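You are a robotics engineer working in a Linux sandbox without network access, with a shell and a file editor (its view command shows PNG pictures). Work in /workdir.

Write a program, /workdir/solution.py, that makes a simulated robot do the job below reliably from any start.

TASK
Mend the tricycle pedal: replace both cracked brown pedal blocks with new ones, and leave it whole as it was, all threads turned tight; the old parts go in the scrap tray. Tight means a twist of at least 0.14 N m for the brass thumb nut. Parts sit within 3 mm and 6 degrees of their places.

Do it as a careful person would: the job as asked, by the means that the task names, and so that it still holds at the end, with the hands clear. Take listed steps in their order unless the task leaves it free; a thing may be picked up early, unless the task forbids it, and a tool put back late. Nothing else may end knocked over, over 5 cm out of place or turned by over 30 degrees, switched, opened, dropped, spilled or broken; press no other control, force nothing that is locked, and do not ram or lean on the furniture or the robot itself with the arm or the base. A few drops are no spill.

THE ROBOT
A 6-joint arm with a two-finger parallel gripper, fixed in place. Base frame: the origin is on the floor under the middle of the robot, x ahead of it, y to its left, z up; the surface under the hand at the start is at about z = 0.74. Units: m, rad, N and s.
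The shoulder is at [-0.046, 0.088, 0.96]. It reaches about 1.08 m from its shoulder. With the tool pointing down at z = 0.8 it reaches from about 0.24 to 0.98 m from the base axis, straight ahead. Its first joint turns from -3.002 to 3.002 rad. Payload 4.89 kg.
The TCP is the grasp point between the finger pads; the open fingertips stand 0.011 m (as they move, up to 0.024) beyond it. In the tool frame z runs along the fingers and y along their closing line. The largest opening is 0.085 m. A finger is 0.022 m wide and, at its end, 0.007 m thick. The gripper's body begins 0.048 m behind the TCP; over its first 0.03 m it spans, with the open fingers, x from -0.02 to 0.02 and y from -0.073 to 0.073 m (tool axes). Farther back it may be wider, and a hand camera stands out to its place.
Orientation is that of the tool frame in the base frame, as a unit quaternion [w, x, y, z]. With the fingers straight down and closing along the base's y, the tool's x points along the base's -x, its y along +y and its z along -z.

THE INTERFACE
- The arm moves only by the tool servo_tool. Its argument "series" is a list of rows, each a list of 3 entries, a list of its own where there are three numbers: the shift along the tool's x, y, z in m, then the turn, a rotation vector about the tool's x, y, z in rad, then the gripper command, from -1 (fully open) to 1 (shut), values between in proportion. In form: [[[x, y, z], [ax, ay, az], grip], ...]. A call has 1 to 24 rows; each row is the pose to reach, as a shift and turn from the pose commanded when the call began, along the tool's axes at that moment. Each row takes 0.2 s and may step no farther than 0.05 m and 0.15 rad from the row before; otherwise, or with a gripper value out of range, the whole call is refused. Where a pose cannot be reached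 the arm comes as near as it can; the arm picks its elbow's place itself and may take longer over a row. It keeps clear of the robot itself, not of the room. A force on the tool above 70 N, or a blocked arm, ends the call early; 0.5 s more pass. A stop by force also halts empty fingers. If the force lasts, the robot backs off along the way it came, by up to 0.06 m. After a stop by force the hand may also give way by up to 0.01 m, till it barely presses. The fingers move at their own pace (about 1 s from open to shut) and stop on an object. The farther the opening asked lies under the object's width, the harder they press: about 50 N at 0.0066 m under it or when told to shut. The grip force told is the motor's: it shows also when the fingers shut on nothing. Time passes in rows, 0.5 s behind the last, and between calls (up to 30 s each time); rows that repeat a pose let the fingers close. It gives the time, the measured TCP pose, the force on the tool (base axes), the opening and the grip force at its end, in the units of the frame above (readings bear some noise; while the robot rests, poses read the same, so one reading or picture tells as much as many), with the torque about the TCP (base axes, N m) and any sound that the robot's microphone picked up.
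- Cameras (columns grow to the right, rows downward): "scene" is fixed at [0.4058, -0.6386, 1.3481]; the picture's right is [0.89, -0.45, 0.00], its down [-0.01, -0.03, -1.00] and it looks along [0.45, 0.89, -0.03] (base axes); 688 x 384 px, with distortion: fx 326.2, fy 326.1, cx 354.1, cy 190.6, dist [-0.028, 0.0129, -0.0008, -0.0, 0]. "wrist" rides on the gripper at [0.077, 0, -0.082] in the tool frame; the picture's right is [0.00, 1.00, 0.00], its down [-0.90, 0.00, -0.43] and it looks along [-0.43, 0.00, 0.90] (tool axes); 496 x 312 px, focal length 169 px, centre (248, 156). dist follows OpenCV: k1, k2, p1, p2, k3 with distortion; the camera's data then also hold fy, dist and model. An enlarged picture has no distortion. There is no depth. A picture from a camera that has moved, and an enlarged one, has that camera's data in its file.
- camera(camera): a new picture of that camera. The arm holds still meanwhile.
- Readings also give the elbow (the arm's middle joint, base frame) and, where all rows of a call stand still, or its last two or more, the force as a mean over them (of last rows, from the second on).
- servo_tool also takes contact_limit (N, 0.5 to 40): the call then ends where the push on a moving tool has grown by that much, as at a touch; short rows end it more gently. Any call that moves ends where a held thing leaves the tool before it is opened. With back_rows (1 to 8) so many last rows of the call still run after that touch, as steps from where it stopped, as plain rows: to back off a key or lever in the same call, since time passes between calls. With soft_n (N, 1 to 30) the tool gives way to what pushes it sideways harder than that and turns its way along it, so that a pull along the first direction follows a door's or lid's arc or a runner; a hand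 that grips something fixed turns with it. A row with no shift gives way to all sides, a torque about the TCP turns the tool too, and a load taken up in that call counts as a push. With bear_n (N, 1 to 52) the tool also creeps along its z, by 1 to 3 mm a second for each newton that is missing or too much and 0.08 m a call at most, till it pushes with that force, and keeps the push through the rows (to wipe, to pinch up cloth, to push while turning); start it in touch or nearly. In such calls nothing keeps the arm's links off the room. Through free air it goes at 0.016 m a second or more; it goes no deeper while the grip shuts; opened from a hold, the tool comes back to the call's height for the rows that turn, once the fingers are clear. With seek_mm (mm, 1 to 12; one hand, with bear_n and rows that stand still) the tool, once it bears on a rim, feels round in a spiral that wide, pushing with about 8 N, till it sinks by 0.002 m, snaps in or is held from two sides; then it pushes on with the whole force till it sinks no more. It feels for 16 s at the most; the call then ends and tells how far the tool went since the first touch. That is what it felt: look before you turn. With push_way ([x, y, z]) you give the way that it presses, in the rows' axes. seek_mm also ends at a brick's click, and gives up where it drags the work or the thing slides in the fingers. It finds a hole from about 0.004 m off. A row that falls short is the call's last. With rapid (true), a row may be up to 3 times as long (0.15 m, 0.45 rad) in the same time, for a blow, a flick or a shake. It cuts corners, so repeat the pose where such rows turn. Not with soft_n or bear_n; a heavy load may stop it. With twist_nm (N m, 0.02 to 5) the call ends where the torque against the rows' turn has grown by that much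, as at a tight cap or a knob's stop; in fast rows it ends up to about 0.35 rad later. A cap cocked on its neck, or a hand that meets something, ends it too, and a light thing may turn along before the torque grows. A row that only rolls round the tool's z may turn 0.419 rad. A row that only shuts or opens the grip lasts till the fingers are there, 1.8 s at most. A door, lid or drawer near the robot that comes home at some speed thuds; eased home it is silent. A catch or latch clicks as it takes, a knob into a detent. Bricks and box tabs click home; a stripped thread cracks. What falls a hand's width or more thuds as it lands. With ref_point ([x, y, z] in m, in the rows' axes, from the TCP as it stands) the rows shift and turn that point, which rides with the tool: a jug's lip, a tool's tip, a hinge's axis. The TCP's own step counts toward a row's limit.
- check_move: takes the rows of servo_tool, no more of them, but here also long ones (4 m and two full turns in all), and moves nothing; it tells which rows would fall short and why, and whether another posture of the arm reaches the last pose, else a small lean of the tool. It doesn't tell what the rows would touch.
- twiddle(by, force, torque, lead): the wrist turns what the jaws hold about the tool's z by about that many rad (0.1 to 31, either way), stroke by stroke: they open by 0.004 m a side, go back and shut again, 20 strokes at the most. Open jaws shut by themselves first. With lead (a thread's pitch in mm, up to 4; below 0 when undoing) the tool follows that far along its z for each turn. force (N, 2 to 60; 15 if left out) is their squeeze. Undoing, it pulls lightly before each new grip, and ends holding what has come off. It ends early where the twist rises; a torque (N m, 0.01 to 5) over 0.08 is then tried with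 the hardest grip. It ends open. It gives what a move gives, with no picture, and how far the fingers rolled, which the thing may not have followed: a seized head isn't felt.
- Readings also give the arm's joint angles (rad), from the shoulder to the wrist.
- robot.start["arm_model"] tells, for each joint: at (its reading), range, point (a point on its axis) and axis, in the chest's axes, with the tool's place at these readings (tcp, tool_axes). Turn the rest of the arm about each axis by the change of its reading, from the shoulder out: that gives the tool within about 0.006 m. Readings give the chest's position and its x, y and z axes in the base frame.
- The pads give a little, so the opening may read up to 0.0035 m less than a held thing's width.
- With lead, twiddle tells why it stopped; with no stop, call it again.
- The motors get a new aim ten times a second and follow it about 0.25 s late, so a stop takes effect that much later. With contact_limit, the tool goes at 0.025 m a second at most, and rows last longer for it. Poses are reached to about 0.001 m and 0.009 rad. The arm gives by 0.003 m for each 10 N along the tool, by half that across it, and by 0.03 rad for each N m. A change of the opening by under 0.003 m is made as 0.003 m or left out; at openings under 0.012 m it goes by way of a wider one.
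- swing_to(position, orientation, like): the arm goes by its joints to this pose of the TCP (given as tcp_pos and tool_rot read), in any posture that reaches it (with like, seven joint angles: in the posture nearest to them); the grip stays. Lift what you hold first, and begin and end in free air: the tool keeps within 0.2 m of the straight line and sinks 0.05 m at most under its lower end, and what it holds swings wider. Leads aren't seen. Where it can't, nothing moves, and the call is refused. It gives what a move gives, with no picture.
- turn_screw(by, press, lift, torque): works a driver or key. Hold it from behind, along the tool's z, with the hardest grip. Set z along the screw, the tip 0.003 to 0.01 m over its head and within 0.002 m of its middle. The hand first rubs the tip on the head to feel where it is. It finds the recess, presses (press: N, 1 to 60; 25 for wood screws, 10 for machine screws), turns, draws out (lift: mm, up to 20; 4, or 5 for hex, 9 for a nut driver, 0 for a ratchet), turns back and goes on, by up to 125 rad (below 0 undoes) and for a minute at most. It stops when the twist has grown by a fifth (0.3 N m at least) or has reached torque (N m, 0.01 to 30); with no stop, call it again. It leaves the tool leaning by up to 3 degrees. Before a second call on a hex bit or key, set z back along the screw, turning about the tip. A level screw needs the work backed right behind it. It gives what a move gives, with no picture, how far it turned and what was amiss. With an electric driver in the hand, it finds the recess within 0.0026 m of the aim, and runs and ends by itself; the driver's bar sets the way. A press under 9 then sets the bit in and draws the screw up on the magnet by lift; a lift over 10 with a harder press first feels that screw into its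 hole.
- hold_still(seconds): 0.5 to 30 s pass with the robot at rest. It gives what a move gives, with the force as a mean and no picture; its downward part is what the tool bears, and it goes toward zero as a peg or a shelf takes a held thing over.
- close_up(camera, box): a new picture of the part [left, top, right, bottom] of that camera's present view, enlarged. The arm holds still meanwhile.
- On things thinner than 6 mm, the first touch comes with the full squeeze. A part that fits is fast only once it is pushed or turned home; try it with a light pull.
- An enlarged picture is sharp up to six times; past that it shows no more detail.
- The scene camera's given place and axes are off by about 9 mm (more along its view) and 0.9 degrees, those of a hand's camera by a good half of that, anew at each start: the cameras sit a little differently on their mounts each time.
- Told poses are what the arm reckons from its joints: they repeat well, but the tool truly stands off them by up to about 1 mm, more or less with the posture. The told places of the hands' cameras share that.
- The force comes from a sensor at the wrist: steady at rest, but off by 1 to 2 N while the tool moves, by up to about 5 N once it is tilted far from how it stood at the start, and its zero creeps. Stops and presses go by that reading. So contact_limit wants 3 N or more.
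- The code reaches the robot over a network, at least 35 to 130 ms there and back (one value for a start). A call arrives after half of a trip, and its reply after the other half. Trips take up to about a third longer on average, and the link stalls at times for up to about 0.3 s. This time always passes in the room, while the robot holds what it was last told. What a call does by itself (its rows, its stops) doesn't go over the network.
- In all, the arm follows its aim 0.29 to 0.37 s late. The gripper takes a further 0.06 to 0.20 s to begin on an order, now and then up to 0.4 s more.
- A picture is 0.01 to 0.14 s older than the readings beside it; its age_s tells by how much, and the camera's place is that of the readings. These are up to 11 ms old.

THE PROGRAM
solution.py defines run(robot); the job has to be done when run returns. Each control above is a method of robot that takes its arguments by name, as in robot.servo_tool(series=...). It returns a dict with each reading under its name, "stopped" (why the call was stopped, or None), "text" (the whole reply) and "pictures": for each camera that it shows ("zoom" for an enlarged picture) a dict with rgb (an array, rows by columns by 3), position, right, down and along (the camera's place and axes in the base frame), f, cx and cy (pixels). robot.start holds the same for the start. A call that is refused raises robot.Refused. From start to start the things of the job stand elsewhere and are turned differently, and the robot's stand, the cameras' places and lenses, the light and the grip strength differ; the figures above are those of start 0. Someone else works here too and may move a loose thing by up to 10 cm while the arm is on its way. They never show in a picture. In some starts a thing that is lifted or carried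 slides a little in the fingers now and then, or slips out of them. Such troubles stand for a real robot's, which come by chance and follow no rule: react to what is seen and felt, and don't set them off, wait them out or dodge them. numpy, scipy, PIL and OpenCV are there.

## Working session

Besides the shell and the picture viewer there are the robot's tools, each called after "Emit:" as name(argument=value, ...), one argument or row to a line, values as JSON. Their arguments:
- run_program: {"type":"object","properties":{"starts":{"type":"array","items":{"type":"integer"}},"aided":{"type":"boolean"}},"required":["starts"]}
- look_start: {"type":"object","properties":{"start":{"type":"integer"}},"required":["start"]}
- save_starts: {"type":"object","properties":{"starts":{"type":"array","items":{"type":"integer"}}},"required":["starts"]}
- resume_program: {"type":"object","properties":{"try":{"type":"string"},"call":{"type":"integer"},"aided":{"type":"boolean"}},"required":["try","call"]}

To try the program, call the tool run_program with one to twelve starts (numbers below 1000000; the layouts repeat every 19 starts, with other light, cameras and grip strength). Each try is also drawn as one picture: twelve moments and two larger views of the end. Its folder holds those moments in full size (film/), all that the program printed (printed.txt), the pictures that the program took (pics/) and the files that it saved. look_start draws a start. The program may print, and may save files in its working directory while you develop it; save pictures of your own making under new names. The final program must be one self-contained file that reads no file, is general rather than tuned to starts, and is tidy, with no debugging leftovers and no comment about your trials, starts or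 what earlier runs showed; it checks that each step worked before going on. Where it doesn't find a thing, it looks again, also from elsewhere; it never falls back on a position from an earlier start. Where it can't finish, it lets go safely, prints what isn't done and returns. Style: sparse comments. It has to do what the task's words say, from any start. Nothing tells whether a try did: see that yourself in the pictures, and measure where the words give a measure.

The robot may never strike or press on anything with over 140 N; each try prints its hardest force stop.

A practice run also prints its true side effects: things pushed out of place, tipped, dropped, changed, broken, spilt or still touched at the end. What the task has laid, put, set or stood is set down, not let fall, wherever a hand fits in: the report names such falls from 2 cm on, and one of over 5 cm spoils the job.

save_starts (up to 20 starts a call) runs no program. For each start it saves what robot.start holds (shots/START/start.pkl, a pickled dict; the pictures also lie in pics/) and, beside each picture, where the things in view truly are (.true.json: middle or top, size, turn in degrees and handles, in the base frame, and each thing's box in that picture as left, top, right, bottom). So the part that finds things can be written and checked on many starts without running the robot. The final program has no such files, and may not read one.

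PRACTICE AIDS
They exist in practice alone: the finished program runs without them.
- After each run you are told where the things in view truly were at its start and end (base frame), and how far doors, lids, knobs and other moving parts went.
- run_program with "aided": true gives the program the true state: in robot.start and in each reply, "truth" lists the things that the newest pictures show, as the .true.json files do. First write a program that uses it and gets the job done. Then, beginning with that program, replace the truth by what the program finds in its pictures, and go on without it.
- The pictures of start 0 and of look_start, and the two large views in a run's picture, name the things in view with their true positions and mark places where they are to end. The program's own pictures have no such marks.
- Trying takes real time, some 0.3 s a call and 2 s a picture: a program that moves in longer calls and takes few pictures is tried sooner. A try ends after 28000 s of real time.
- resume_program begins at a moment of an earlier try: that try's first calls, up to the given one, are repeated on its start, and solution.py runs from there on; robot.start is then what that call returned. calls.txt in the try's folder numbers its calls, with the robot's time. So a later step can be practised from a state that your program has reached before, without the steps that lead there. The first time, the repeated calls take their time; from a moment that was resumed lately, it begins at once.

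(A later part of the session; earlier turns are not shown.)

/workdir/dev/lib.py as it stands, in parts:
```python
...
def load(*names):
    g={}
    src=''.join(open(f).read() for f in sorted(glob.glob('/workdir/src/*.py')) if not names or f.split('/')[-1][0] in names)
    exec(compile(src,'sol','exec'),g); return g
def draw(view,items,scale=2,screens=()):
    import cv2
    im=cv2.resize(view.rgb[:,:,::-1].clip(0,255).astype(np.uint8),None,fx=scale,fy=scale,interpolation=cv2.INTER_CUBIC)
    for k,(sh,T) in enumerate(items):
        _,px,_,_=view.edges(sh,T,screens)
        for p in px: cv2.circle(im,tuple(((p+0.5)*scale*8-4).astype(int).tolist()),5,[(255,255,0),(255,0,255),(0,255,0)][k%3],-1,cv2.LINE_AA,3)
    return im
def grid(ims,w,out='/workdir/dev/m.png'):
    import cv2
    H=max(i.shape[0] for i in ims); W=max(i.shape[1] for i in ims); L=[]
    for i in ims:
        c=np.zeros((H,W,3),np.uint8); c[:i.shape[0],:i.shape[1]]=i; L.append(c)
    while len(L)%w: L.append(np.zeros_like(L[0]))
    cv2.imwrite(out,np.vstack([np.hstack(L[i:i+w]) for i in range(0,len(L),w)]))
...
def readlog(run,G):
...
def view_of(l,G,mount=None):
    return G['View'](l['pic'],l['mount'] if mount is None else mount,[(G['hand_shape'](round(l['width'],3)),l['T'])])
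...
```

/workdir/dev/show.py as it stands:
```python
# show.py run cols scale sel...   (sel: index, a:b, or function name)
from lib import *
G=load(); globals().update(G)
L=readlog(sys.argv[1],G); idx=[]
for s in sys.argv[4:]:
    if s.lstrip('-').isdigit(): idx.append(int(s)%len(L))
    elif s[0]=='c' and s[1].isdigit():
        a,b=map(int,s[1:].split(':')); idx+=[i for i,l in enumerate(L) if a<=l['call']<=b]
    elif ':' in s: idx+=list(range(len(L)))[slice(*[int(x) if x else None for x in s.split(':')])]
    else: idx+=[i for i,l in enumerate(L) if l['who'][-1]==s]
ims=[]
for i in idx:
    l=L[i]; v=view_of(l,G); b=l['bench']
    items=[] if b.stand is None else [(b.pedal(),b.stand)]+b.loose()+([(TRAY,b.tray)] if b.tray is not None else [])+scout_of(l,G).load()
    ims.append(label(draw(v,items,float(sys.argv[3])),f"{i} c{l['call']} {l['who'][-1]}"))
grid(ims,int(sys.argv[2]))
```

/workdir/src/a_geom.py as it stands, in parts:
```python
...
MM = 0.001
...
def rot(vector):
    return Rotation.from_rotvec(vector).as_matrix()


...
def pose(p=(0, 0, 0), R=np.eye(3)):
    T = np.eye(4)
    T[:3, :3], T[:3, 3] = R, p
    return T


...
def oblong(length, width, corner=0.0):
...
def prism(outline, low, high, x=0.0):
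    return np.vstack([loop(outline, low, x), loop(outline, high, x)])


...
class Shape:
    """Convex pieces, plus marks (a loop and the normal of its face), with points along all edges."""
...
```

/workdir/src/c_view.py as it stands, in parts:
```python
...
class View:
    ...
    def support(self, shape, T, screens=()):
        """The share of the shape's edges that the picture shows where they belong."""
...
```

Emit:
run_program(
  starts=[1,4],
  aided=true,
)

```text
start 1: the program ran to its end; ended at 1111 s after 816 calls; force stops 0; side effects: none; picture: runs/018_start1/film.png
truly, at the start (base frame, m): new white pedal block middle [0.578, -0.638, 0.781], turned -136.0 degrees; new white pedal block middle [0.625, -0.531, 0.781], turned -97.0 degrees; red end plate middle [0.45, -0.615, 0.858], turned -180.0 degrees; brass thumb nut middle [0.482, -0.615, 0.865], turned -180.0 degrees; brass thumb nut middle [0.418, -0.615, 0.865], turned -180.0 degrees; black dust cap middle [0.45, -0.615, 0.88], turned 180.0 degrees; cracked brown pedal block middle [0.482, -0.615, 0.82], turned 180.0 degrees; cracked brown pedal block middle [0.418, -0.615, 0.82], turned 180.0 degrees; scrap tray top [0.245, -0.69, 0.753], turned 180.0 degrees; yellow duster middle [-0.124, -0.668, 0.76], its own corners [[-0.093, -0.725, 0.741], [-0.17, -0.764, 0.741], [-0.098, -0.672, 0.787], [-0.05, -0.61, 0.741]], 21% lying open; scrap tray middle [0.245, -0.69, 0.763], turned 180.0 degrees
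truly, at the end (base frame, m): new white pedal block middle [0.578, -0.638, 0.781], turned -136.0 degrees; new white pedal block middle [0.625, -0.531, 0.781], turned -96.0 degrees; red end plate middle [0.316, -0.575, 0.755], turned -158.0 degrees; nylon spindle bush middle [0.346, -0.619, 0.757], turned -180.0 degrees; brass thumb nut middle [0.527, -0.693, 0.759], turned -110.0 degrees; brass thumb nut middle [0.376, -0.695, 0.759], turned -120.0 degrees; black dust cap middle [0.451, -0.709, 0.757], turned 167.0 degrees; cracked brown pedal block middle [0.557, -0.575, 0.781], turned 105.0 degrees; cracked brown pedal block middle [0.237, -0.676, 0.785], turned 105.0 degrees; scrap tray top [0.245, -0.691, 0.753], turned -180.0 degrees; pedal stand middle [0.45, -0.615, 0.815], turned 180.0 degrees; pedal board middle [0.45, -0.68, 0.749], turned -180.0 degrees; scrap tray middle [0.245, -0.691, 0.763], turned -180.0 degrees; pedal leaflet middle [0.45, -0.94, 0.873], turned 180.0 degrees
trying again: no room in the scrap tray
trying again: no room in the scrap tray
trying again: no room in the scrap tray
trying again: no room in the scrap tray
trying again: no room in the scrap tray
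trying again: no room in the scrap tray
trying again: no room in the scrap tray
trying again: no room in the scrap tray
Stopped: too many setbacks. Not done: put an old block in the scrap tray; fit the new block; fit the new block; fit the end plate; fit the thumb nut; fit the thumb nut; f
[ 816 1111.4] cpu 29 pictures 153

start 4: the program ran to its end; ended at 1132 s after 838 calls; force stops 0; side effects: none; picture: runs/018_start4/film.png
truly, at the start (base frame, m): new white pedal block middle [0.69, 0.582, 0.781], turned 125.0 degrees; new white pedal block middle [0.639, 0.477, 0.781], turned -11.0 degrees; red end plate middle [0.615, 0.35, 0.858], turned -90.0 degrees; nylon spindle bush middle [0.615, 0.35, 0.863], turned -90.0 degrees; brass thumb nut middle [0.615, 0.382, 0.865], turned -90.0 degrees; brass thumb nut middle [0.615, 0.318, 0.865], turned -90.0 degrees; black dust cap middle [0.615, 0.35, 0.88], turned -90.0 degrees; cracked brown pedal block middle [0.615, 0.382, 0.82], turned -90.0 degrees; cracked brown pedal block middle [0.615, 0.318, 0.82], turned -90.0 degrees; scrap tray top [0.69, 0.145, 0.753], turned -90.0 degrees; pedal stand middle [0.615, 0.35, 0.815], turned -90.0 degrees; scrap tray middle [0.69, 0.145, 0.763], turned -90.0 degrees; pedal board middle [0.68, 0.35, 0.749], turned -90.0 degrees
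truly, at the end (base frame, m): new white pedal block middle [0.69, 0.582, 0.781], turned 125.0 degrees; new white pedal block middle [0.639, 0.477, 0.781], turned -11.0 degrees; red end plate middle [0.709, 0.276, 0.755], turned -135.0 degrees; nylon spindle bush middle [0.619, 0.246, 0.757], turned -90.0 degrees; brass thumb nut middle [0.694, 0.426, 0.759], turned -58.0 degrees; brass thumb nut middle [0.593, 0.431, 0.759], turned -47.0 degrees; black dust cap middle [0.708, 0.351, 0.757], turned -90.0 degrees; cracked brown pedal block middle [0.674, 0.137, 0.785], turned -167.0 degrees; cracked brown pedal block middle [0.739, 0.395, 0.781], turned -167.0 degrees; scrap tray top [0.691, 0.145, 0.753], turned -90.0 degrees; pedal board middle [0.68, 0.35, 0.749], turned -90.0 degrees; pedal stand middle [0.615, 0.35, 0.815], turned -90.0 degrees; pedal leaflet middle [0.948, 0.423, 0.873], turned -89.0 degrees; scrap tray middle [0.691, 0.145, 0.763], turned -90.0 degrees
trying again: nothing between the fingers
trying again: no room in the scrap tray
trying again: no room in the scrap tray
trying again: no room in the scrap tray
trying again: no room in the scrap tray
trying again: no room in the scrap tray
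trying again: no room in the scrap tray
trying again: no room in the scrap tray
trying again: no room in the scrap tray
Stopped: too many setbacks. Not done: put an old block in the scrap tray; fit the new block; fit the new block; fit the end plate; fit the thumb nut; fit the thumb nut; f
[ 838 1132.2] cpu 30 pictures 156
```

```bash
cd /workdir; cut -c1-230 runs/018_start4/trace.txt | head -48; cd dev; python show.py 018_start4 4 1 see_tray | head; 
```

```text
[   6    5.1] pedal [0.6175 0.351  0.749 ] yaw -90.21 true [0.615, 0.35, 0.815] -90.0 wood [0.1519 0.2849]
[  31   52.8] calib [0.6151 0.3501 0.7488] yaw -90.15 true [0.615, 0.35, 0.815] -90.0 mount [ 3.8 -3.1 -0.9] [-0.07 -0.55 -0.2 ]
[  39   70.9] board [0.6801 0.3503 0.7488] [0.3011 0.1517] tray [0.7054 0.1376 0.7488] -179.9
[  49   89.0] identify new block [0.623 0.355 0.76 ] True at [0.6149 0.3785 0.7808] tilt 0.0 err [-24.1 -98.5  -0.2] true tilt 0 0.56
[  61  109.7] identify new block [0.625 0.339 0.76 ] True at [0.6305 0.3402 0.7892] tilt 1.6 err [  -8.5 -136.8    8.2] true tilt 0 0.92
[  61  109.7] == lay_aside dust cap
[  73  133.0]   . servo_tool stopped: None heard: pop [0.6152 0.3493 0.9115] [-0.1 -0.4 -0.2] 0.0221
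[  76  135.9] load dust cap shift [ 1.5 -0.  -2.2] turn 2.5 sup 0.65 | assumed at [0.7088 0.3513 0.8273] tilt 0.2 err [-0.2  0.3 -0.7] true tilt 0
[  84  147.7] == lay_aside spindle bush
[  95  165.2] REMEASURED [0.6151 0.3501 0.7488] yaw -90.21 true [0.615, 0.35, 0.815] -90.0
[ 110  193.2] load spindle bush shift [ 0.9 -0.  -1.3] turn -1.5 sup 0.56 | assumed at [0.6186 0.2468 0.8272] tilt 0.3 err [-0.4  0.8  0.2] true tilt 0
[ 111  193.2] clutter 168 [0.659  0.2162 0.7488]
[ 118  205.0] == lay_aside thumb nut
[ 200  332.5] load thumb nut shift [ 1.   0.  -0.4] turn 0.8 sup 0.75 | assumed at [0.6187 0.4558 0.8285] tilt 0.2 err [-0.3  0.8  0.5] true tilt 1
[ 201  332.5] clutter 212 [0.6098 0.4974 0.7488]
[ 206  338.3] load thumb nut shift [ 0.6  0.  -0.4] turn 0.9 sup 0.81 | assumed at [0.6938 0.4264 0.8285] tilt 0.2 err [-0.2  0.4 -0.5] true tilt 1
[ 207  338.3] clutter 223 [0.6965 0.4694 0.7488]
[ 214  350.0] == lay_aside thumb nut
[ 295  474.9]   . servo_tool stopped: stopped in row 6: the held thing left the tool; the commanded pose is now the measured one heard: None [0.5883 0.4562 0.8558] [ 0.3 -0.4  0.2] 0.016
trying again: nothing between the fingers
[ 298  478.0] == lay_aside thumb nut
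[ 307  494.9] identify thumb nut [0.595 0.432 0.758] True at [0.5927 0.4315 0.7588] tilt 0.0 err [-0.3  0.5 -0.2] true tilt 0 0.75
[ 307  494.9] == lay_aside end plate
[ 321  518.1] load end plate shift [ 0.2 -0.  -0.3] turn -0.3 sup 0.75 | assumed at [0.7087 0.2758 0.8257] tilt 0.4 err [-0.3  0.8 -0.3] true tilt 1
[ 329  530.0] == discard old block
[ 344  552.8] load old block shift [-1.1 -0.   2.6] turn 3.6 sup 0.7 | assumed at [0.6759 0.1376 0.855 ] tilt 0.0 err [-0.1  0.6 -0. ] true tilt 3
[ 352  561.1] load old block shift [-1.8 -0.   3.3] turn 3.9 sup 0.78 | assumed at [0.6746 0.1383 0.8543] tilt 0.2 err [0.6 0.3 0.3] true tilt 3
[ 360  572.7] == discard old block
[ 375  596.3] load old block shift [ 0.2 -0.  -0.8] turn -1.6 sup 0.53 | assumed at [0.7367 0.1376 0.855 ] tilt 0.0 err [-0.3 -0.4 -0. ] true tilt 0
[ 383  604.8] load old block shift [-0.3  0.  -0.7] turn -1.6 sup 0.65 | assumed at [0.7351 0.1385 0.8544] tilt 0.4 err [-0.9  0.5 -0.6] true tilt 1
[ 386  606.0] load old block shift [ 2.3 -0.  -2.7] turn -0.4 sup 0.52 | assumed at [0.7313 0.1376 0.8551] tilt 0.2 err [-0.7  0.6  0.1] true tilt 1
[ 393  613.3] load old block shift [ 0.6 -0.  -1.8] turn -1.0 sup 0.6 | assumed at [0.7317 0.1379 0.855 ] tilt 0.2 err [-1.3  0.9 -1. ] true tilt 0
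[ 400  620.6] load old block shift [ 1.2 -0.  -1.6] turn -0.7 sup 0.58 | assumed at [0.7326 0.1381 0.8555] tilt 0.4 err [-0.4  1.1 -0.5] true tilt 0
trying again: no room in the scrap tray
[ 407  629.8] load old block shift [ 0.1  0.  -1.3] turn -1.7 sup 0.62 | assumed at [0.7386 0.3962 0.8502] tilt 0.2 err [-0.4  0.2 -0.8] true tilt 1
[ 418  644.6] == discard old block
[ 421  646.7] refine old block True at [0.7391 0.3959 0.7808] tilt 0.0 err [-0.9 -0.1 -0.2] true tilt 0 0.8
[ 432  661.3] load old block shift [-0.8  0.   0.2] turn -1.1 sup 0.7 | assumed at [0.7315 0.1378 0.8547] tilt 0.3 err [-0.5  0.8 -0.3] true tilt 0
[ 439  668.6] load old block shift [-2.1  0.   2.4] turn 1.6 sup 0.71 | assumed at [0.7328 0.1371 0.8552] tilt 0.2 err [-0.2  0.1 -0.8] true tilt 0
[ 446  675.8] load old block shift [-0.1  0.  -0.1] turn -0.8 sup 0.68 | assumed at [0.7327 0.1382 0.8549] tilt 0.3 err [-0.3  0.2 -0.1] true tilt 0
[ 453  683.1] load old block shift [-0.9  0.   0.4] turn -1.1 sup 0.72 | assumed at [0.7327 0.1372 0.8546] tilt 0.2 err [-0.3  0.2 -0.4] true tilt 0
[ 460  690.4] load old block shift [-2.6  0.   2.4] turn 1.6 sup 0.74 | assumed at [0.7322 0.1376 0.8547] tilt 0.6 err [-0.8  0.6 -0.3] true tilt 1
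trying again: no room in the scrap tray
[ 467  699.6] load old block shift [-0.4  0.  -0.1] turn -0.9 sup 0.74 | assumed at [0.7387 0.3957 0.8508] tilt 0.0 err [-0.3  0.7 -0.2] true tilt 0
[ 478  714.3] == discard old block
[ 481  716.3] refine old block True at [0.7387 0.3959 0.7808] tilt 0.0 err [-0.3 -0.1 -0.2] true tilt 0 0.8
[ 492  730.9] load old block shift [ 1.3  0.  -1.3] turn -0.2 sup 0.54 | assumed at [0.7313 0.1378 0.8554] tilt 0.1 err [-0.7  0.8  0.4] true tilt 0
[ 499  738.1] load old block shift [ 0.2  0.  -0.6] turn -0.7 sup 0.62 | assumed at [0.7318 0.138  0.8548] tilt 0.2 err [-0.2  1.  -0.2] true tilt 0
```

```bash
cd /workdir/dev; python show.py 018_start4 4 1 c33:62 c344:346 c375:377
```

```text
(no output)
```

View /workdir/dev/m.png

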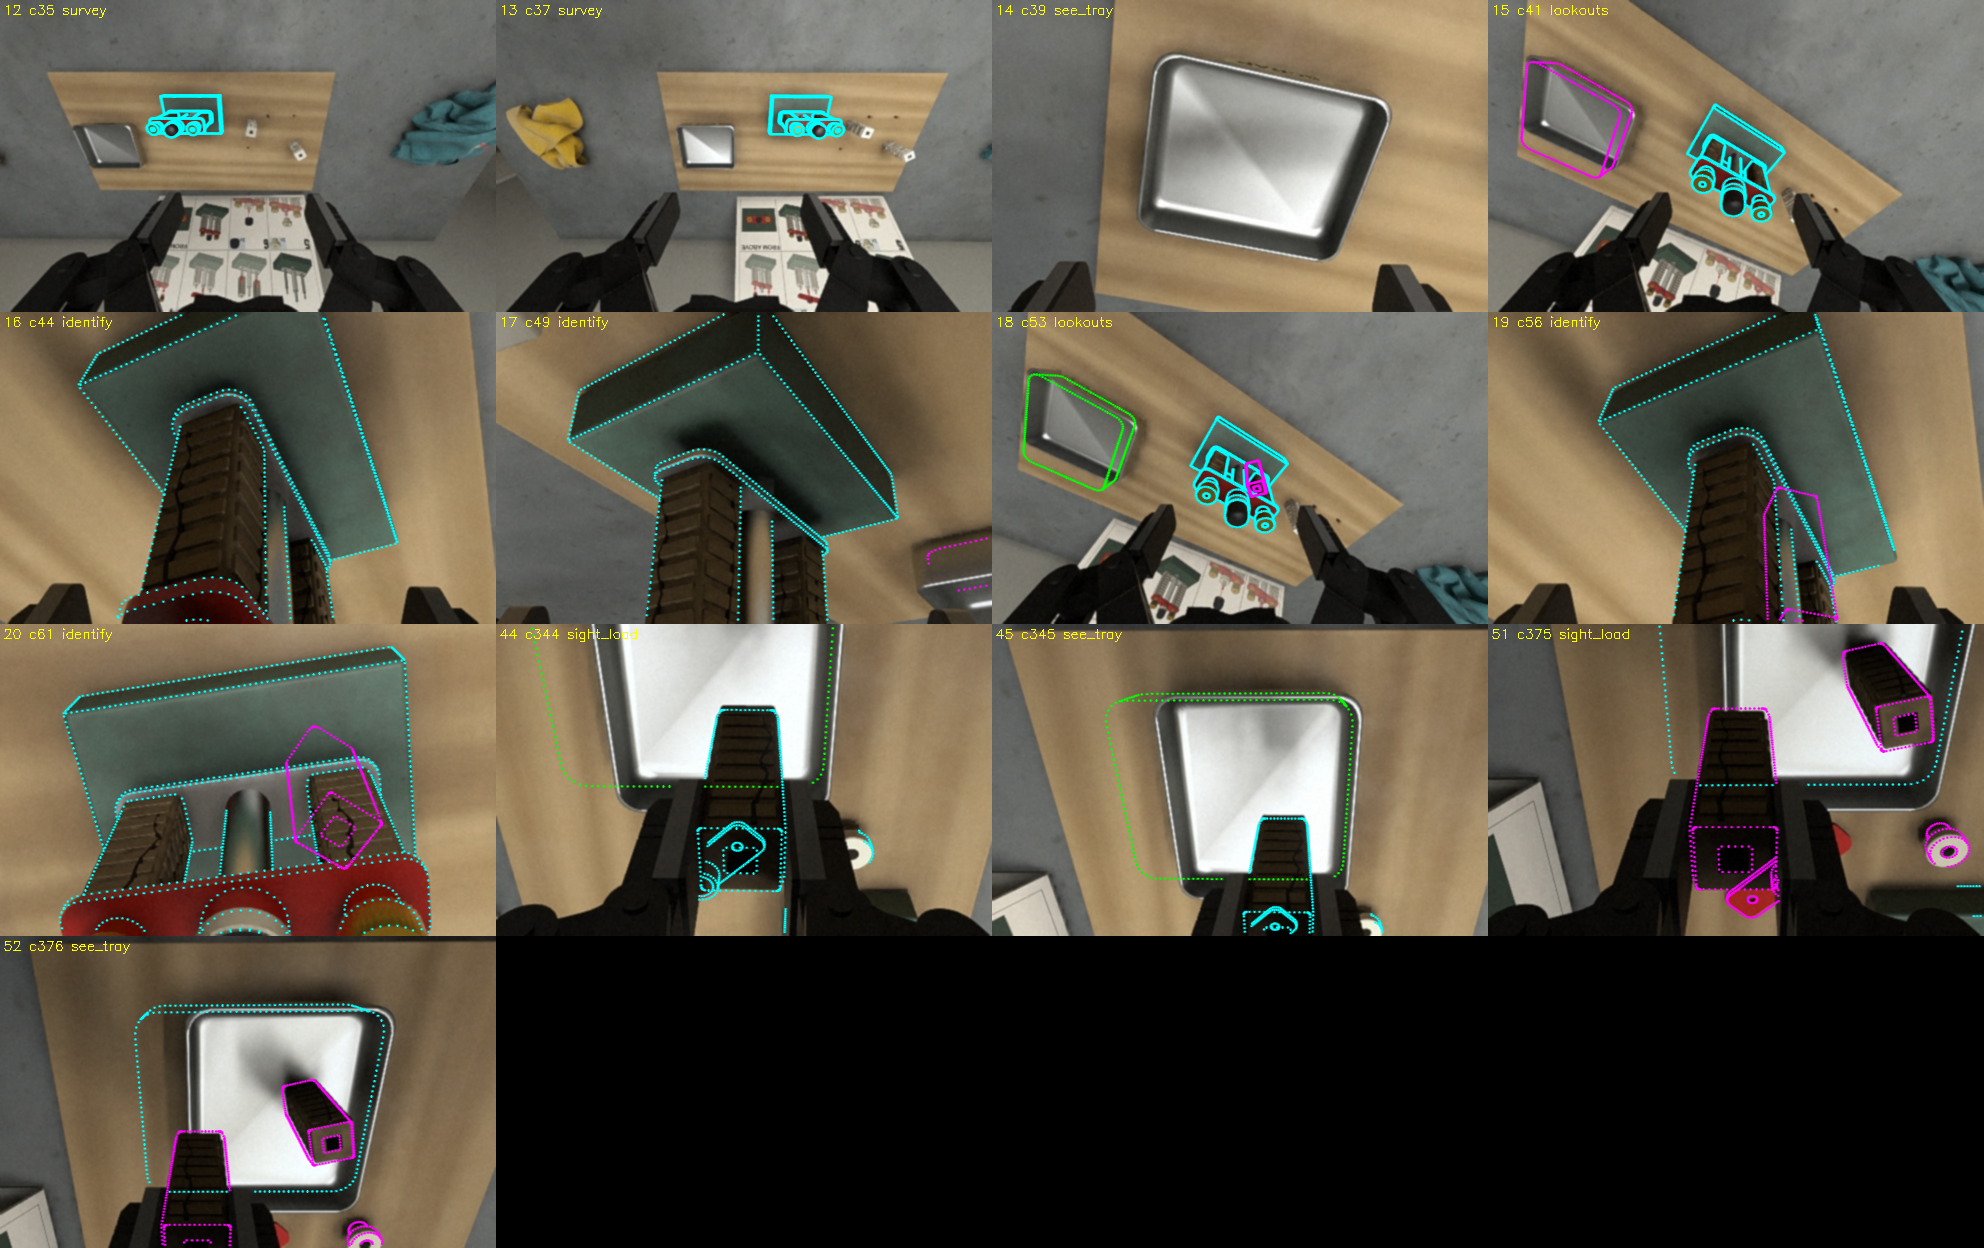

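```bash
cd /workdir/dev; cat > t12.py <<'E'
from lib import *
G=load(); globals().update(G)
for run,P in (('018_start4',(0.69,0.145,-90)),('018_start1',(0.245,-0.69,180))):
    L=[l for l in readlog(run,G) if l['who'][-1]=='see_tray'][:3]
    T=pose((P[0],P[1],L[0]['stand'][2,3]),rot(Z*np.radians(P[2])))
    V=[view_of(l,G) for l in L]
    for name,z,rng in (('rim',28,np.arange(-6,3.1,1)),('floor',4,np.arange(-30,-5,2))):
        for c in (8,12,16):
            print(name,c,[round(np.mean([v.support(Shape([prism(oblong(130+d,110+d,c),z-0.2,z)],spacing=3*MM),T) for v in V]),2) for d in rng])
grid([draw(v,[(Shape([prism(oblong(130,110,12),27.8,28)],spacing=3*MM),T)],2) for v in V[:2]],2)
E
python t12.py
```

```text
rim 8 [np.float64(0.71), np.float64(0.87), np.float64(0.85), np.float64(0.76), np.float64(0.67), np.float64(0.63), np.float64(0.45), np.float64(0.12), np.float64(0.07), np.float64(0.05)]
rim 12 [np.float64(0.65), np.float64(0.9), np.float64(0.9), np.float64(0.77), np.float64(0.69), np.float64(0.67), np.float64(0.46), np.float64(0.13), np.float64(0.07), np.float64(0.05)]
rim 16 [np.float64(0.57), np.float64(0.77), np.float64(0.85), np.float64(0.82), np.float64(0.76), np.float64(0.69), np.float64(0.51), np.float64(0.18), np.float64(0.08), np.float64(0.07)]
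floor 8 [np.float64(0.14), np.float64(0.21), np.float64(0.25), np.float64(0.22), np.float64(0.26), np.float64(0.57), np.float64(0.51), np.float64(0.47), np.float64(0.57), np.float64(0.64), np.float64(0.7), np.float64(0.62), np.float64(0.33)]
floor 12 [np.float64(0.13), np.float64(0.18), np.float64(0.24), np.float64(0.22), np.float64(0.26), np.float64(0.55), np.float64(0.47), np.float64(0.48), np.float64(0.59), np.float64(0.61), np.float64(0.69), np.float64(0.63), np.float64(0.35)]
floor 16 [np.float64(0.12), np.float64(0.17), np.float64(0.23), np.float64(0.22), np.float64(0.25), np.float64(0.53), np.float64(0.45), np.float64(0.44), np.float64(0.58), np.float64(0.64), np.float64(0.66), np.float64(0.62), np.float64(0.37)]
rim 8 [np.float64(0.7), np.float64(0.89), np.float64(0.83), np.float64(0.77), np.float64(0.65), np.float64(0.63), np.float64(0.49), np.float64(0.21), np.float64(0.05), np.float64(0.03)]
rim 12 [np.float64(0.65), np.float64(0.92), np.float64(0.89), np.float64(0.79), np.float64(0.66), np.float64(0.64), np.float64(0.52), np.float64(0.23), np.float64(0.05), np.float64(0.02)]
rim 16 [np.float64(0.57), np.float64(0.82), np.float64(0.85), np.float64(0.85), np.float64(0.75), np.float64(0.68), np.float64(0.54), np.float64(0.27), np.float64(0.08), np.float64(0.04)]
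floor 8 [np.float64(0.07), np.float64(0.18), np.float64(0.26), np.float64(0.27), np.float64(0.31), np.float64(0.64), np.float64(0.74), np.float64(0.49), np.float64(0.37), np.float64(0.64), np.float64(0.73), np.float64(0.68), np.float64(0.45)]
floor 12 [np.float64(0.06), np.float64(0.16), np.float64(0.25), np.float64(0.27), np.float64(0.31), np.float64(0.62), np.float64(0.69), np.float64(0.51), np.float64(0.39), np.float64(0.62), np.float64(0.71), np.float64(0.69), np.float64(0.47)]
floor 16 [np.float64(0.05), np.float64(0.14), np.float64(0.24), np.float64(0.26), np.float64(0.3), np.float64(0.6), np.float64(0.67), np.float64(0.47), np.float64(0.4), np.float64(0.64), np.float64(0.7), np.float64(0.67), np.float64(0.49)]
```

View /workdir/dev/m.png

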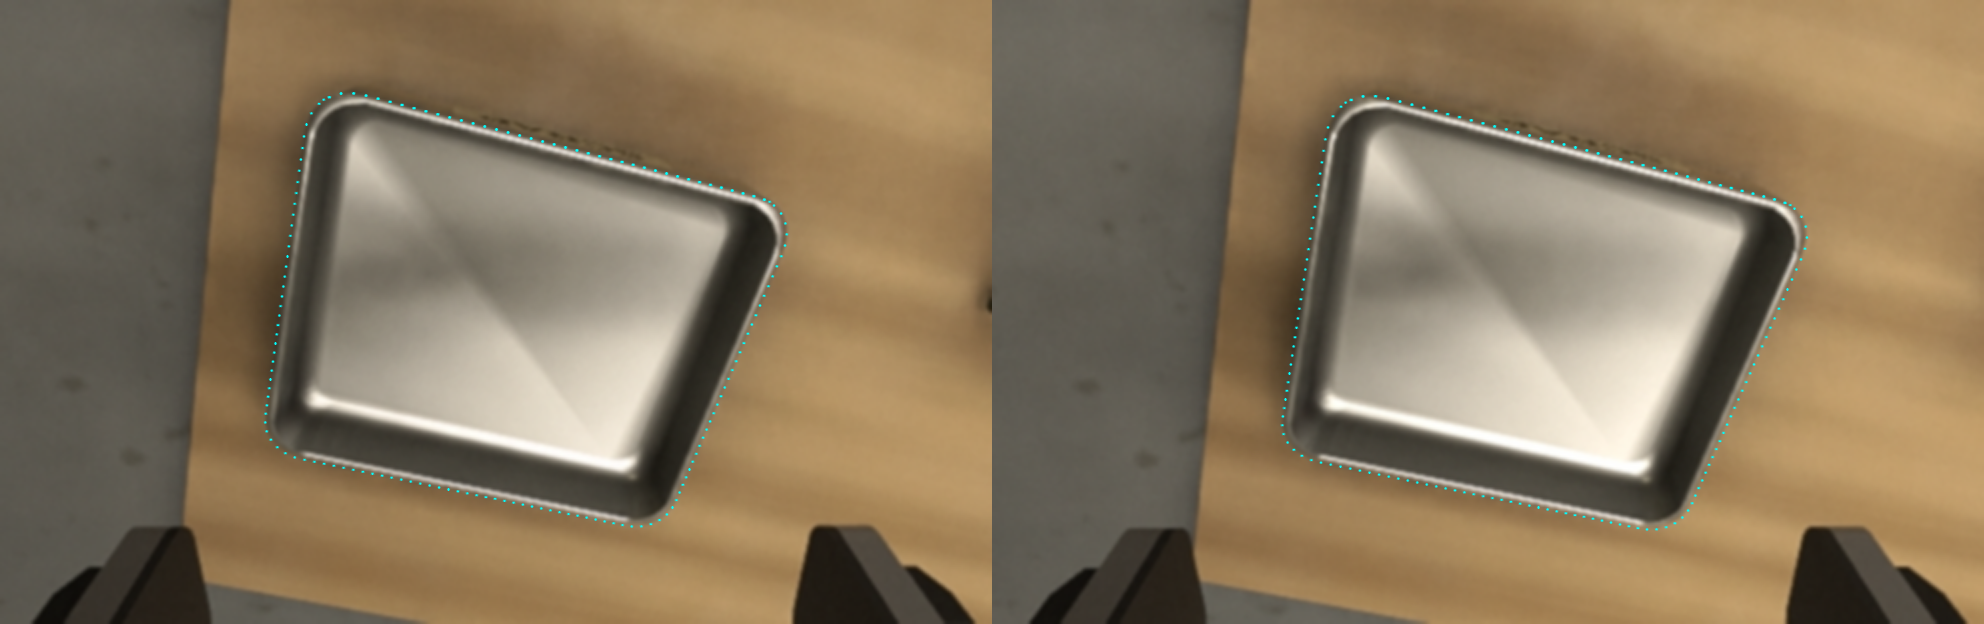

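```bash
cd /workdir; wc -l src/*.py dev/*.py; cat src/a_geom.py src/b_parts.py
```

```text
   151 src/a_geom.py
    69 src/b_parts.py
   201 src/c_view.py
   186 src/d_arm.py
   204 src/e_bench.py
   332 src/f_scout.py
   415 src/g_job.py
    47 dev/base0.py
    24 dev/e1.py
    26 dev/e10.py
    10 dev/e11.py
    18 dev/e2.py
    17 dev/e3.py
    36 dev/e4.py
    38 dev/e5.py
    28 dev/e6.py
    13 dev/e7.py
    19 dev/e8.py
    29 dev/e9.py
     5 dev/ed.py
    24 dev/hd.py
    47 dev/lib.py
    14 dev/mont.py
    23 dev/sheet.py
    16 dev/show.py
    43 dev/t.py
    30 dev/t1.py
    37 dev/t10.py
    15 dev/t11.py
    10 dev/t12.py
    15 dev/t2.py
    35 dev/t3.py
    46 dev/t4.py
    29 dev/t5.py
    19 dev/t6.py
     9 dev/t7.py
    31 dev/t8.py
    11 dev/t9.py
    76 dev/wrap.py
  2398 total
"""Mends the tricycle pedal: strips it, swaps both blocks and builds it up again."""
import functools
import itertools

import cv2
import numpy as np
from scipy import ndimage
from scipy.spatial import ConvexHull
from scipy.spatial.transform import Rotation

MM = 0.001
X, Y, Z = np.eye(3)


# ---------------------------------------------------------------- poses

def unit(v):
    return v / np.linalg.norm(v)


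def rot(vector):
    return Rotation.from_rotvec(vector).as_matrix()


def rotvec(R):
    return Rotation.from_matrix(R).as_rotvec()


def pose(p=(0, 0, 0), R=np.eye(3)):
    T = np.eye(4)
    T[:3, :3], T[:3, 3] = R, p
    return T


def inv(T):
    return pose(-T[:3, :3].T @ T[:3, 3], T[:3, :3].T)


def apply(T, points):
    return np.asarray(points, float) @ T[:3, :3].T + T[:3, 3]


def shifted(T, by):
    return pose(by) @ T


def nudged(T, step):
    """T shifted by step[:3] and turned about its own origin by step[3:], in base axes."""
    return pose(T[:3, 3] + step[:3], rot(step[3:]) @ T[:3, :3])


def bearing(v):
    return float(np.arctan2(v[1], v[0]))


def wrap(angle, period=2 * np.pi):
    return (angle + period / 2) % period - period / 2


def angle_between(a, b):
    return float(np.arccos(np.clip(unit(a) @ unit(b), -1, 1)))


def apart(a, b):
    return float(np.linalg.norm(np.asarray(a)[:2] - np.asarray(b)[:2]))


def facing(heading, lean=0.0):
    """Fingers down, the camera looking toward the heading; lean tips the fingers that way too."""
    return rot(Z * heading) @ np.diag([-1.0, 1.0, -1.0]) @ rot(-Y * lean)


# ---------------------------------------------------------------- shapes

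def circle(radius, n=32):
    a = np.arange(n) * 2 * np.pi / n
    return radius * np.c_[np.cos(a), np.sin(a)]


def oblong(length, width, corner=0.0):
    a = np.linspace(0, np.pi / 2, 7 if corner else 1)
    arcs = []
    for k, sign in enumerate([(1, 1), (-1, 1), (-1, -1), (1, -1)]):
        middle = np.multiply(sign, (length / 2 - corner, width / 2 - corner))
        arcs.append(middle + corner * np.c_[np.cos(a + k * np.pi / 2), np.sin(a + k * np.pi / 2)])
    return np.vstack(arcs)


def loop(outline, z, x=0.0):
    return np.c_[outline + (x, 0), np.full(len(outline), z)] * MM


def prism(outline, low, high, x=0.0):
    return np.vstack([loop(outline, low, x), loop(outline, high, x)])


def lathe(*profile):
    return np.vstack([loop(circle(radius), z) for radius, z in profile])


def box(xs, ys, zs):
    return np.array(list(itertools.product(xs, ys, zs))) * MM


class Shape:
    """Convex pieces, plus marks (a loop and the normal of its face), with points along all edges."""

    def __init__(self, pieces, marks=(), spacing=1.5 * MM):
        self.pieces, self.marks = list(pieces), list(marks)
        self.corners = np.vstack(self.pieces)
        self.middle = (self.corners.min(0) + self.corners.max(0)) / 2
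        self.planes, edges = [], []
        for corners in self.pieces:
            hull = ConvexHull(corners)
            self.planes.append(np.unique(hull.equations.round(7), axis=0))
            normals = hull.equations[:, :3]
            for face, k in np.ndindex(len(normals), 3):
                other = hull.neighbors[face, k]
                bend = normals[face] @ normals[other]
                if face < other and bend < 0.9999:
                    a, b = corners[np.delete(hull.simplices[face], k)]
                    edges.append((a, b, normals[face], normals[other], bend < 0.5))
        for line, normal in marks:
            edges += [(a, b, normal, normal, True) for a, b in zip(line, np.roll(line, 1, axis=0))]
        rows = []
        for a, b, first, second, sharp in edges:
            length = np.linalg.norm(b - a)
            n = max(1, round(length / spacing))
            rows += [np.r_[a + (b - a) * (k + 0.5) / n, (b - a) / length, first, second, sharp,
                           length / n / spacing] for k in range(n)]
        rows = np.array(rows)
        self.points, self.along, self.first, self.second = np.split(rows[:, :12], 4, axis=1)
        self.sharp, self.share = rows[:, 12] > 0, rows[:, 13]

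    def hides(self, points, eye):
        """Which points the shape covers as seen from the eye, all in its own frame."""
        hidden = np.zeros(len(points), bool)
        for planes in self.planes:
            start = points @ planes[:, :3].T + planes[:, 3] + 0.1 * MM
            end = planes[:, :3] @ eye + planes[:, 3] + 0.1 * MM
            with np.errstate(divide="ignore", invalid="ignore"):
                crossing = start / (start - end)
            enter = np.where(start > 0, np.where(end > 0, np.inf, crossing), 0).max(axis=1)
            leave = np.where((start <= 0) & (end > 0), crossing, 1).min(axis=1)
            hidden |= enter < leave
        return hidden

    def resting(self, R, spot):
        """The pose in which the shape, turned by R, rests with its middle over the spot."""
        middle = R @ self.middle
        return pose(spot - np.r_[middle[:2], (self.corners @ R[2]).min()], R)


# ---------------------------------------------------------------- the parts (mm, z up from each one's foot)

class Kind:
    """A kind of part: its shape and colour, how it is gripped and how it sits on the pedal."""

    def __init__(self, name, colour, shape, width, hold, waist, seat, post, period, rests):
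        self.name, self.colour, self.shape = name, colour, shape
        self.width = width * MM  # across the fingers
        self.hold = hold * MM  # where the fingertips end in a grip from above
        self.waist = waist * MM  # where a grip from any other side takes it
        self.seat = seat * MM  # its foot over the stand's, once in place
        self.post = post * MM  # the tip of the post that it goes over
        self.period = period  # of its turn about z; 0 if round
        self.rests = [rot(turn) for turn in rests]  # the ways in which it may lie
        self.height = shape.corners[:, 2].max()


def bore(outline, z, up=1, x=0.0):
    return loop(outline, z, x), Z * up


ROD = 32
RIBS = np.vstack([oblong(21.6, 15.6), oblong(15.6, 21.6)])
BLOCK_SHAPE = Shape([np.vstack([prism(oblong(19.6, 19.6, 1), 0, 64), prism(RIBS, 2, 62)])],
                    [bore(oblong(8, 8), 64), bore(oblong(8, 8), 0, -1)])
PLATE_SHAPE = Shape([prism(oblong(91.8, 26, 6), 0, 3), prism(circle(11), 3, 13)],
                    [bore(circle(8), 13), bore(circle(8), 0, -1)]
                    + [bore(circle(3.2, 16), z, up, x) for x in (-ROD, ROD) for z, up in ((3, 1), (0, -1))])
NUT_SHAPE = Shape([prism(circle(6.9), 0, 8.5), lathe((6.9, 8.5), (9.3, 10), (9.3, 20))],
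                  [bore(circle(2.7, 16), 20), bore(circle(2.7, 16), 0, -1)])
BUSH_SHAPE = Shape([prism(circle(7), 0, 10), prism(circle(11.2), 10, 17)],
                   [bore(circle(4.3, 16), 17), bore(circle(4.3, 16), 0, -1)])
CAP_SHAPE = Shape([lathe((10.75, 0), (10.75, 9.6), (10.1, 12.7), (7.8, 14.9), (5.3, 15.8), (2, 16.2))],
                  [bore(circle(4.2, 16), 0, -1)])

UPRIGHT, ON_SIDE, ON_HEAD = Y * 0, Y * np.pi / 2, Y * np.pi
NEW = Kind("new block", "white", BLOCK_SHAPE, 22, 44, 38, 39, 116.5, np.pi / 2, (UPRIGHT, ON_SIDE))
OLD = Kind("old block", "brown", BLOCK_SHAPE, 22, 44, 38, 39, 116.5, np.pi / 2, (UPRIGHT, ON_SIDE))
PLATE = Kind("end plate", "red", PLATE_SHAPE, 22, 4.5, 3, 103, 132, np.pi, (UPRIGHT, ON_HEAD, X * 1.72))
NUT = Kind("thumb nut", "brass", NUT_SHAPE, 20, 12, 15, 106, 116.5, 0, (UPRIGHT, ON_HEAD, ON_SIDE, Y * 1.28))
BUSH = Kind("spindle bush", "white", BUSH_SHAPE, 23, 10.7, 13.5, 106, 132, 0, (UPRIGHT, ON_HEAD, ON_SIDE, Y * 1.1))
CAP = Kind("dust cap", "black", CAP_SHAPE, 22, 3, 5.5, 123, 132, 0, (UPRIGHT, ON_HEAD, ON_SIDE))
PITCH = 0.8 * MM

STAND = Shape([prism(oblong(119, 79.4), 0, 23.3), prism(oblong(91.6, 25.7, 7), 36.4, 39.4), prism(circle(7.6), 39, 103),
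               lathe((4, 103), (4, 131), (3, 132))]
              + [prism(oblong(6.4, 6.4), 39, 99, x) for x in (-ROD, ROD)]
              + [prism(circle(2.3, 16), 99, 116.5, x) for x in (-ROD, ROD)])
TRAY = Shape([prism(oblong(130, 110, 12), 0, 28)], spacing=3 * MM)
TRAY_WALLS = Shape([box((-65, 65), (-55, 55), (0, 4))]
                   + [box((-65, 65), (s * 51, s * 55), (0, 28)) for s in (-1, 1)]
                   + [box((s * 61, s * 65), (-55, 55), (0, 28)) for s in (-1, 1)], spacing=3 * MM)
STAND_HALF, STAND_FOOT, PEDAL_TOP = np.array([60, 40]) * MM, 24 * MM, 139 * MM
TRAY_HALF, TRAY_FLOOR = np.array([61, 51]) * MM, 4 * MM
BOARD_THICKNESS = 9 * MM
TABLE = 0.74
POSTS = (-ROD * MM, ROD * MM)


@functools.lru_cache(None)
def pedal_shape(fitted):
    """The stand with the given (kind, post) pairs on it."""
    pieces, marks = list(STAND.pieces), []
    for kind, post in fitted:
        pieces += [corners + (post, 0, kind.seat) for corners in kind.shape.pieces]
        marks += [(line + (post, 0, kind.seat), normal) for line, normal in kind.shape.marks]
    return Shape(pieces, marks, 2 * MM)
```

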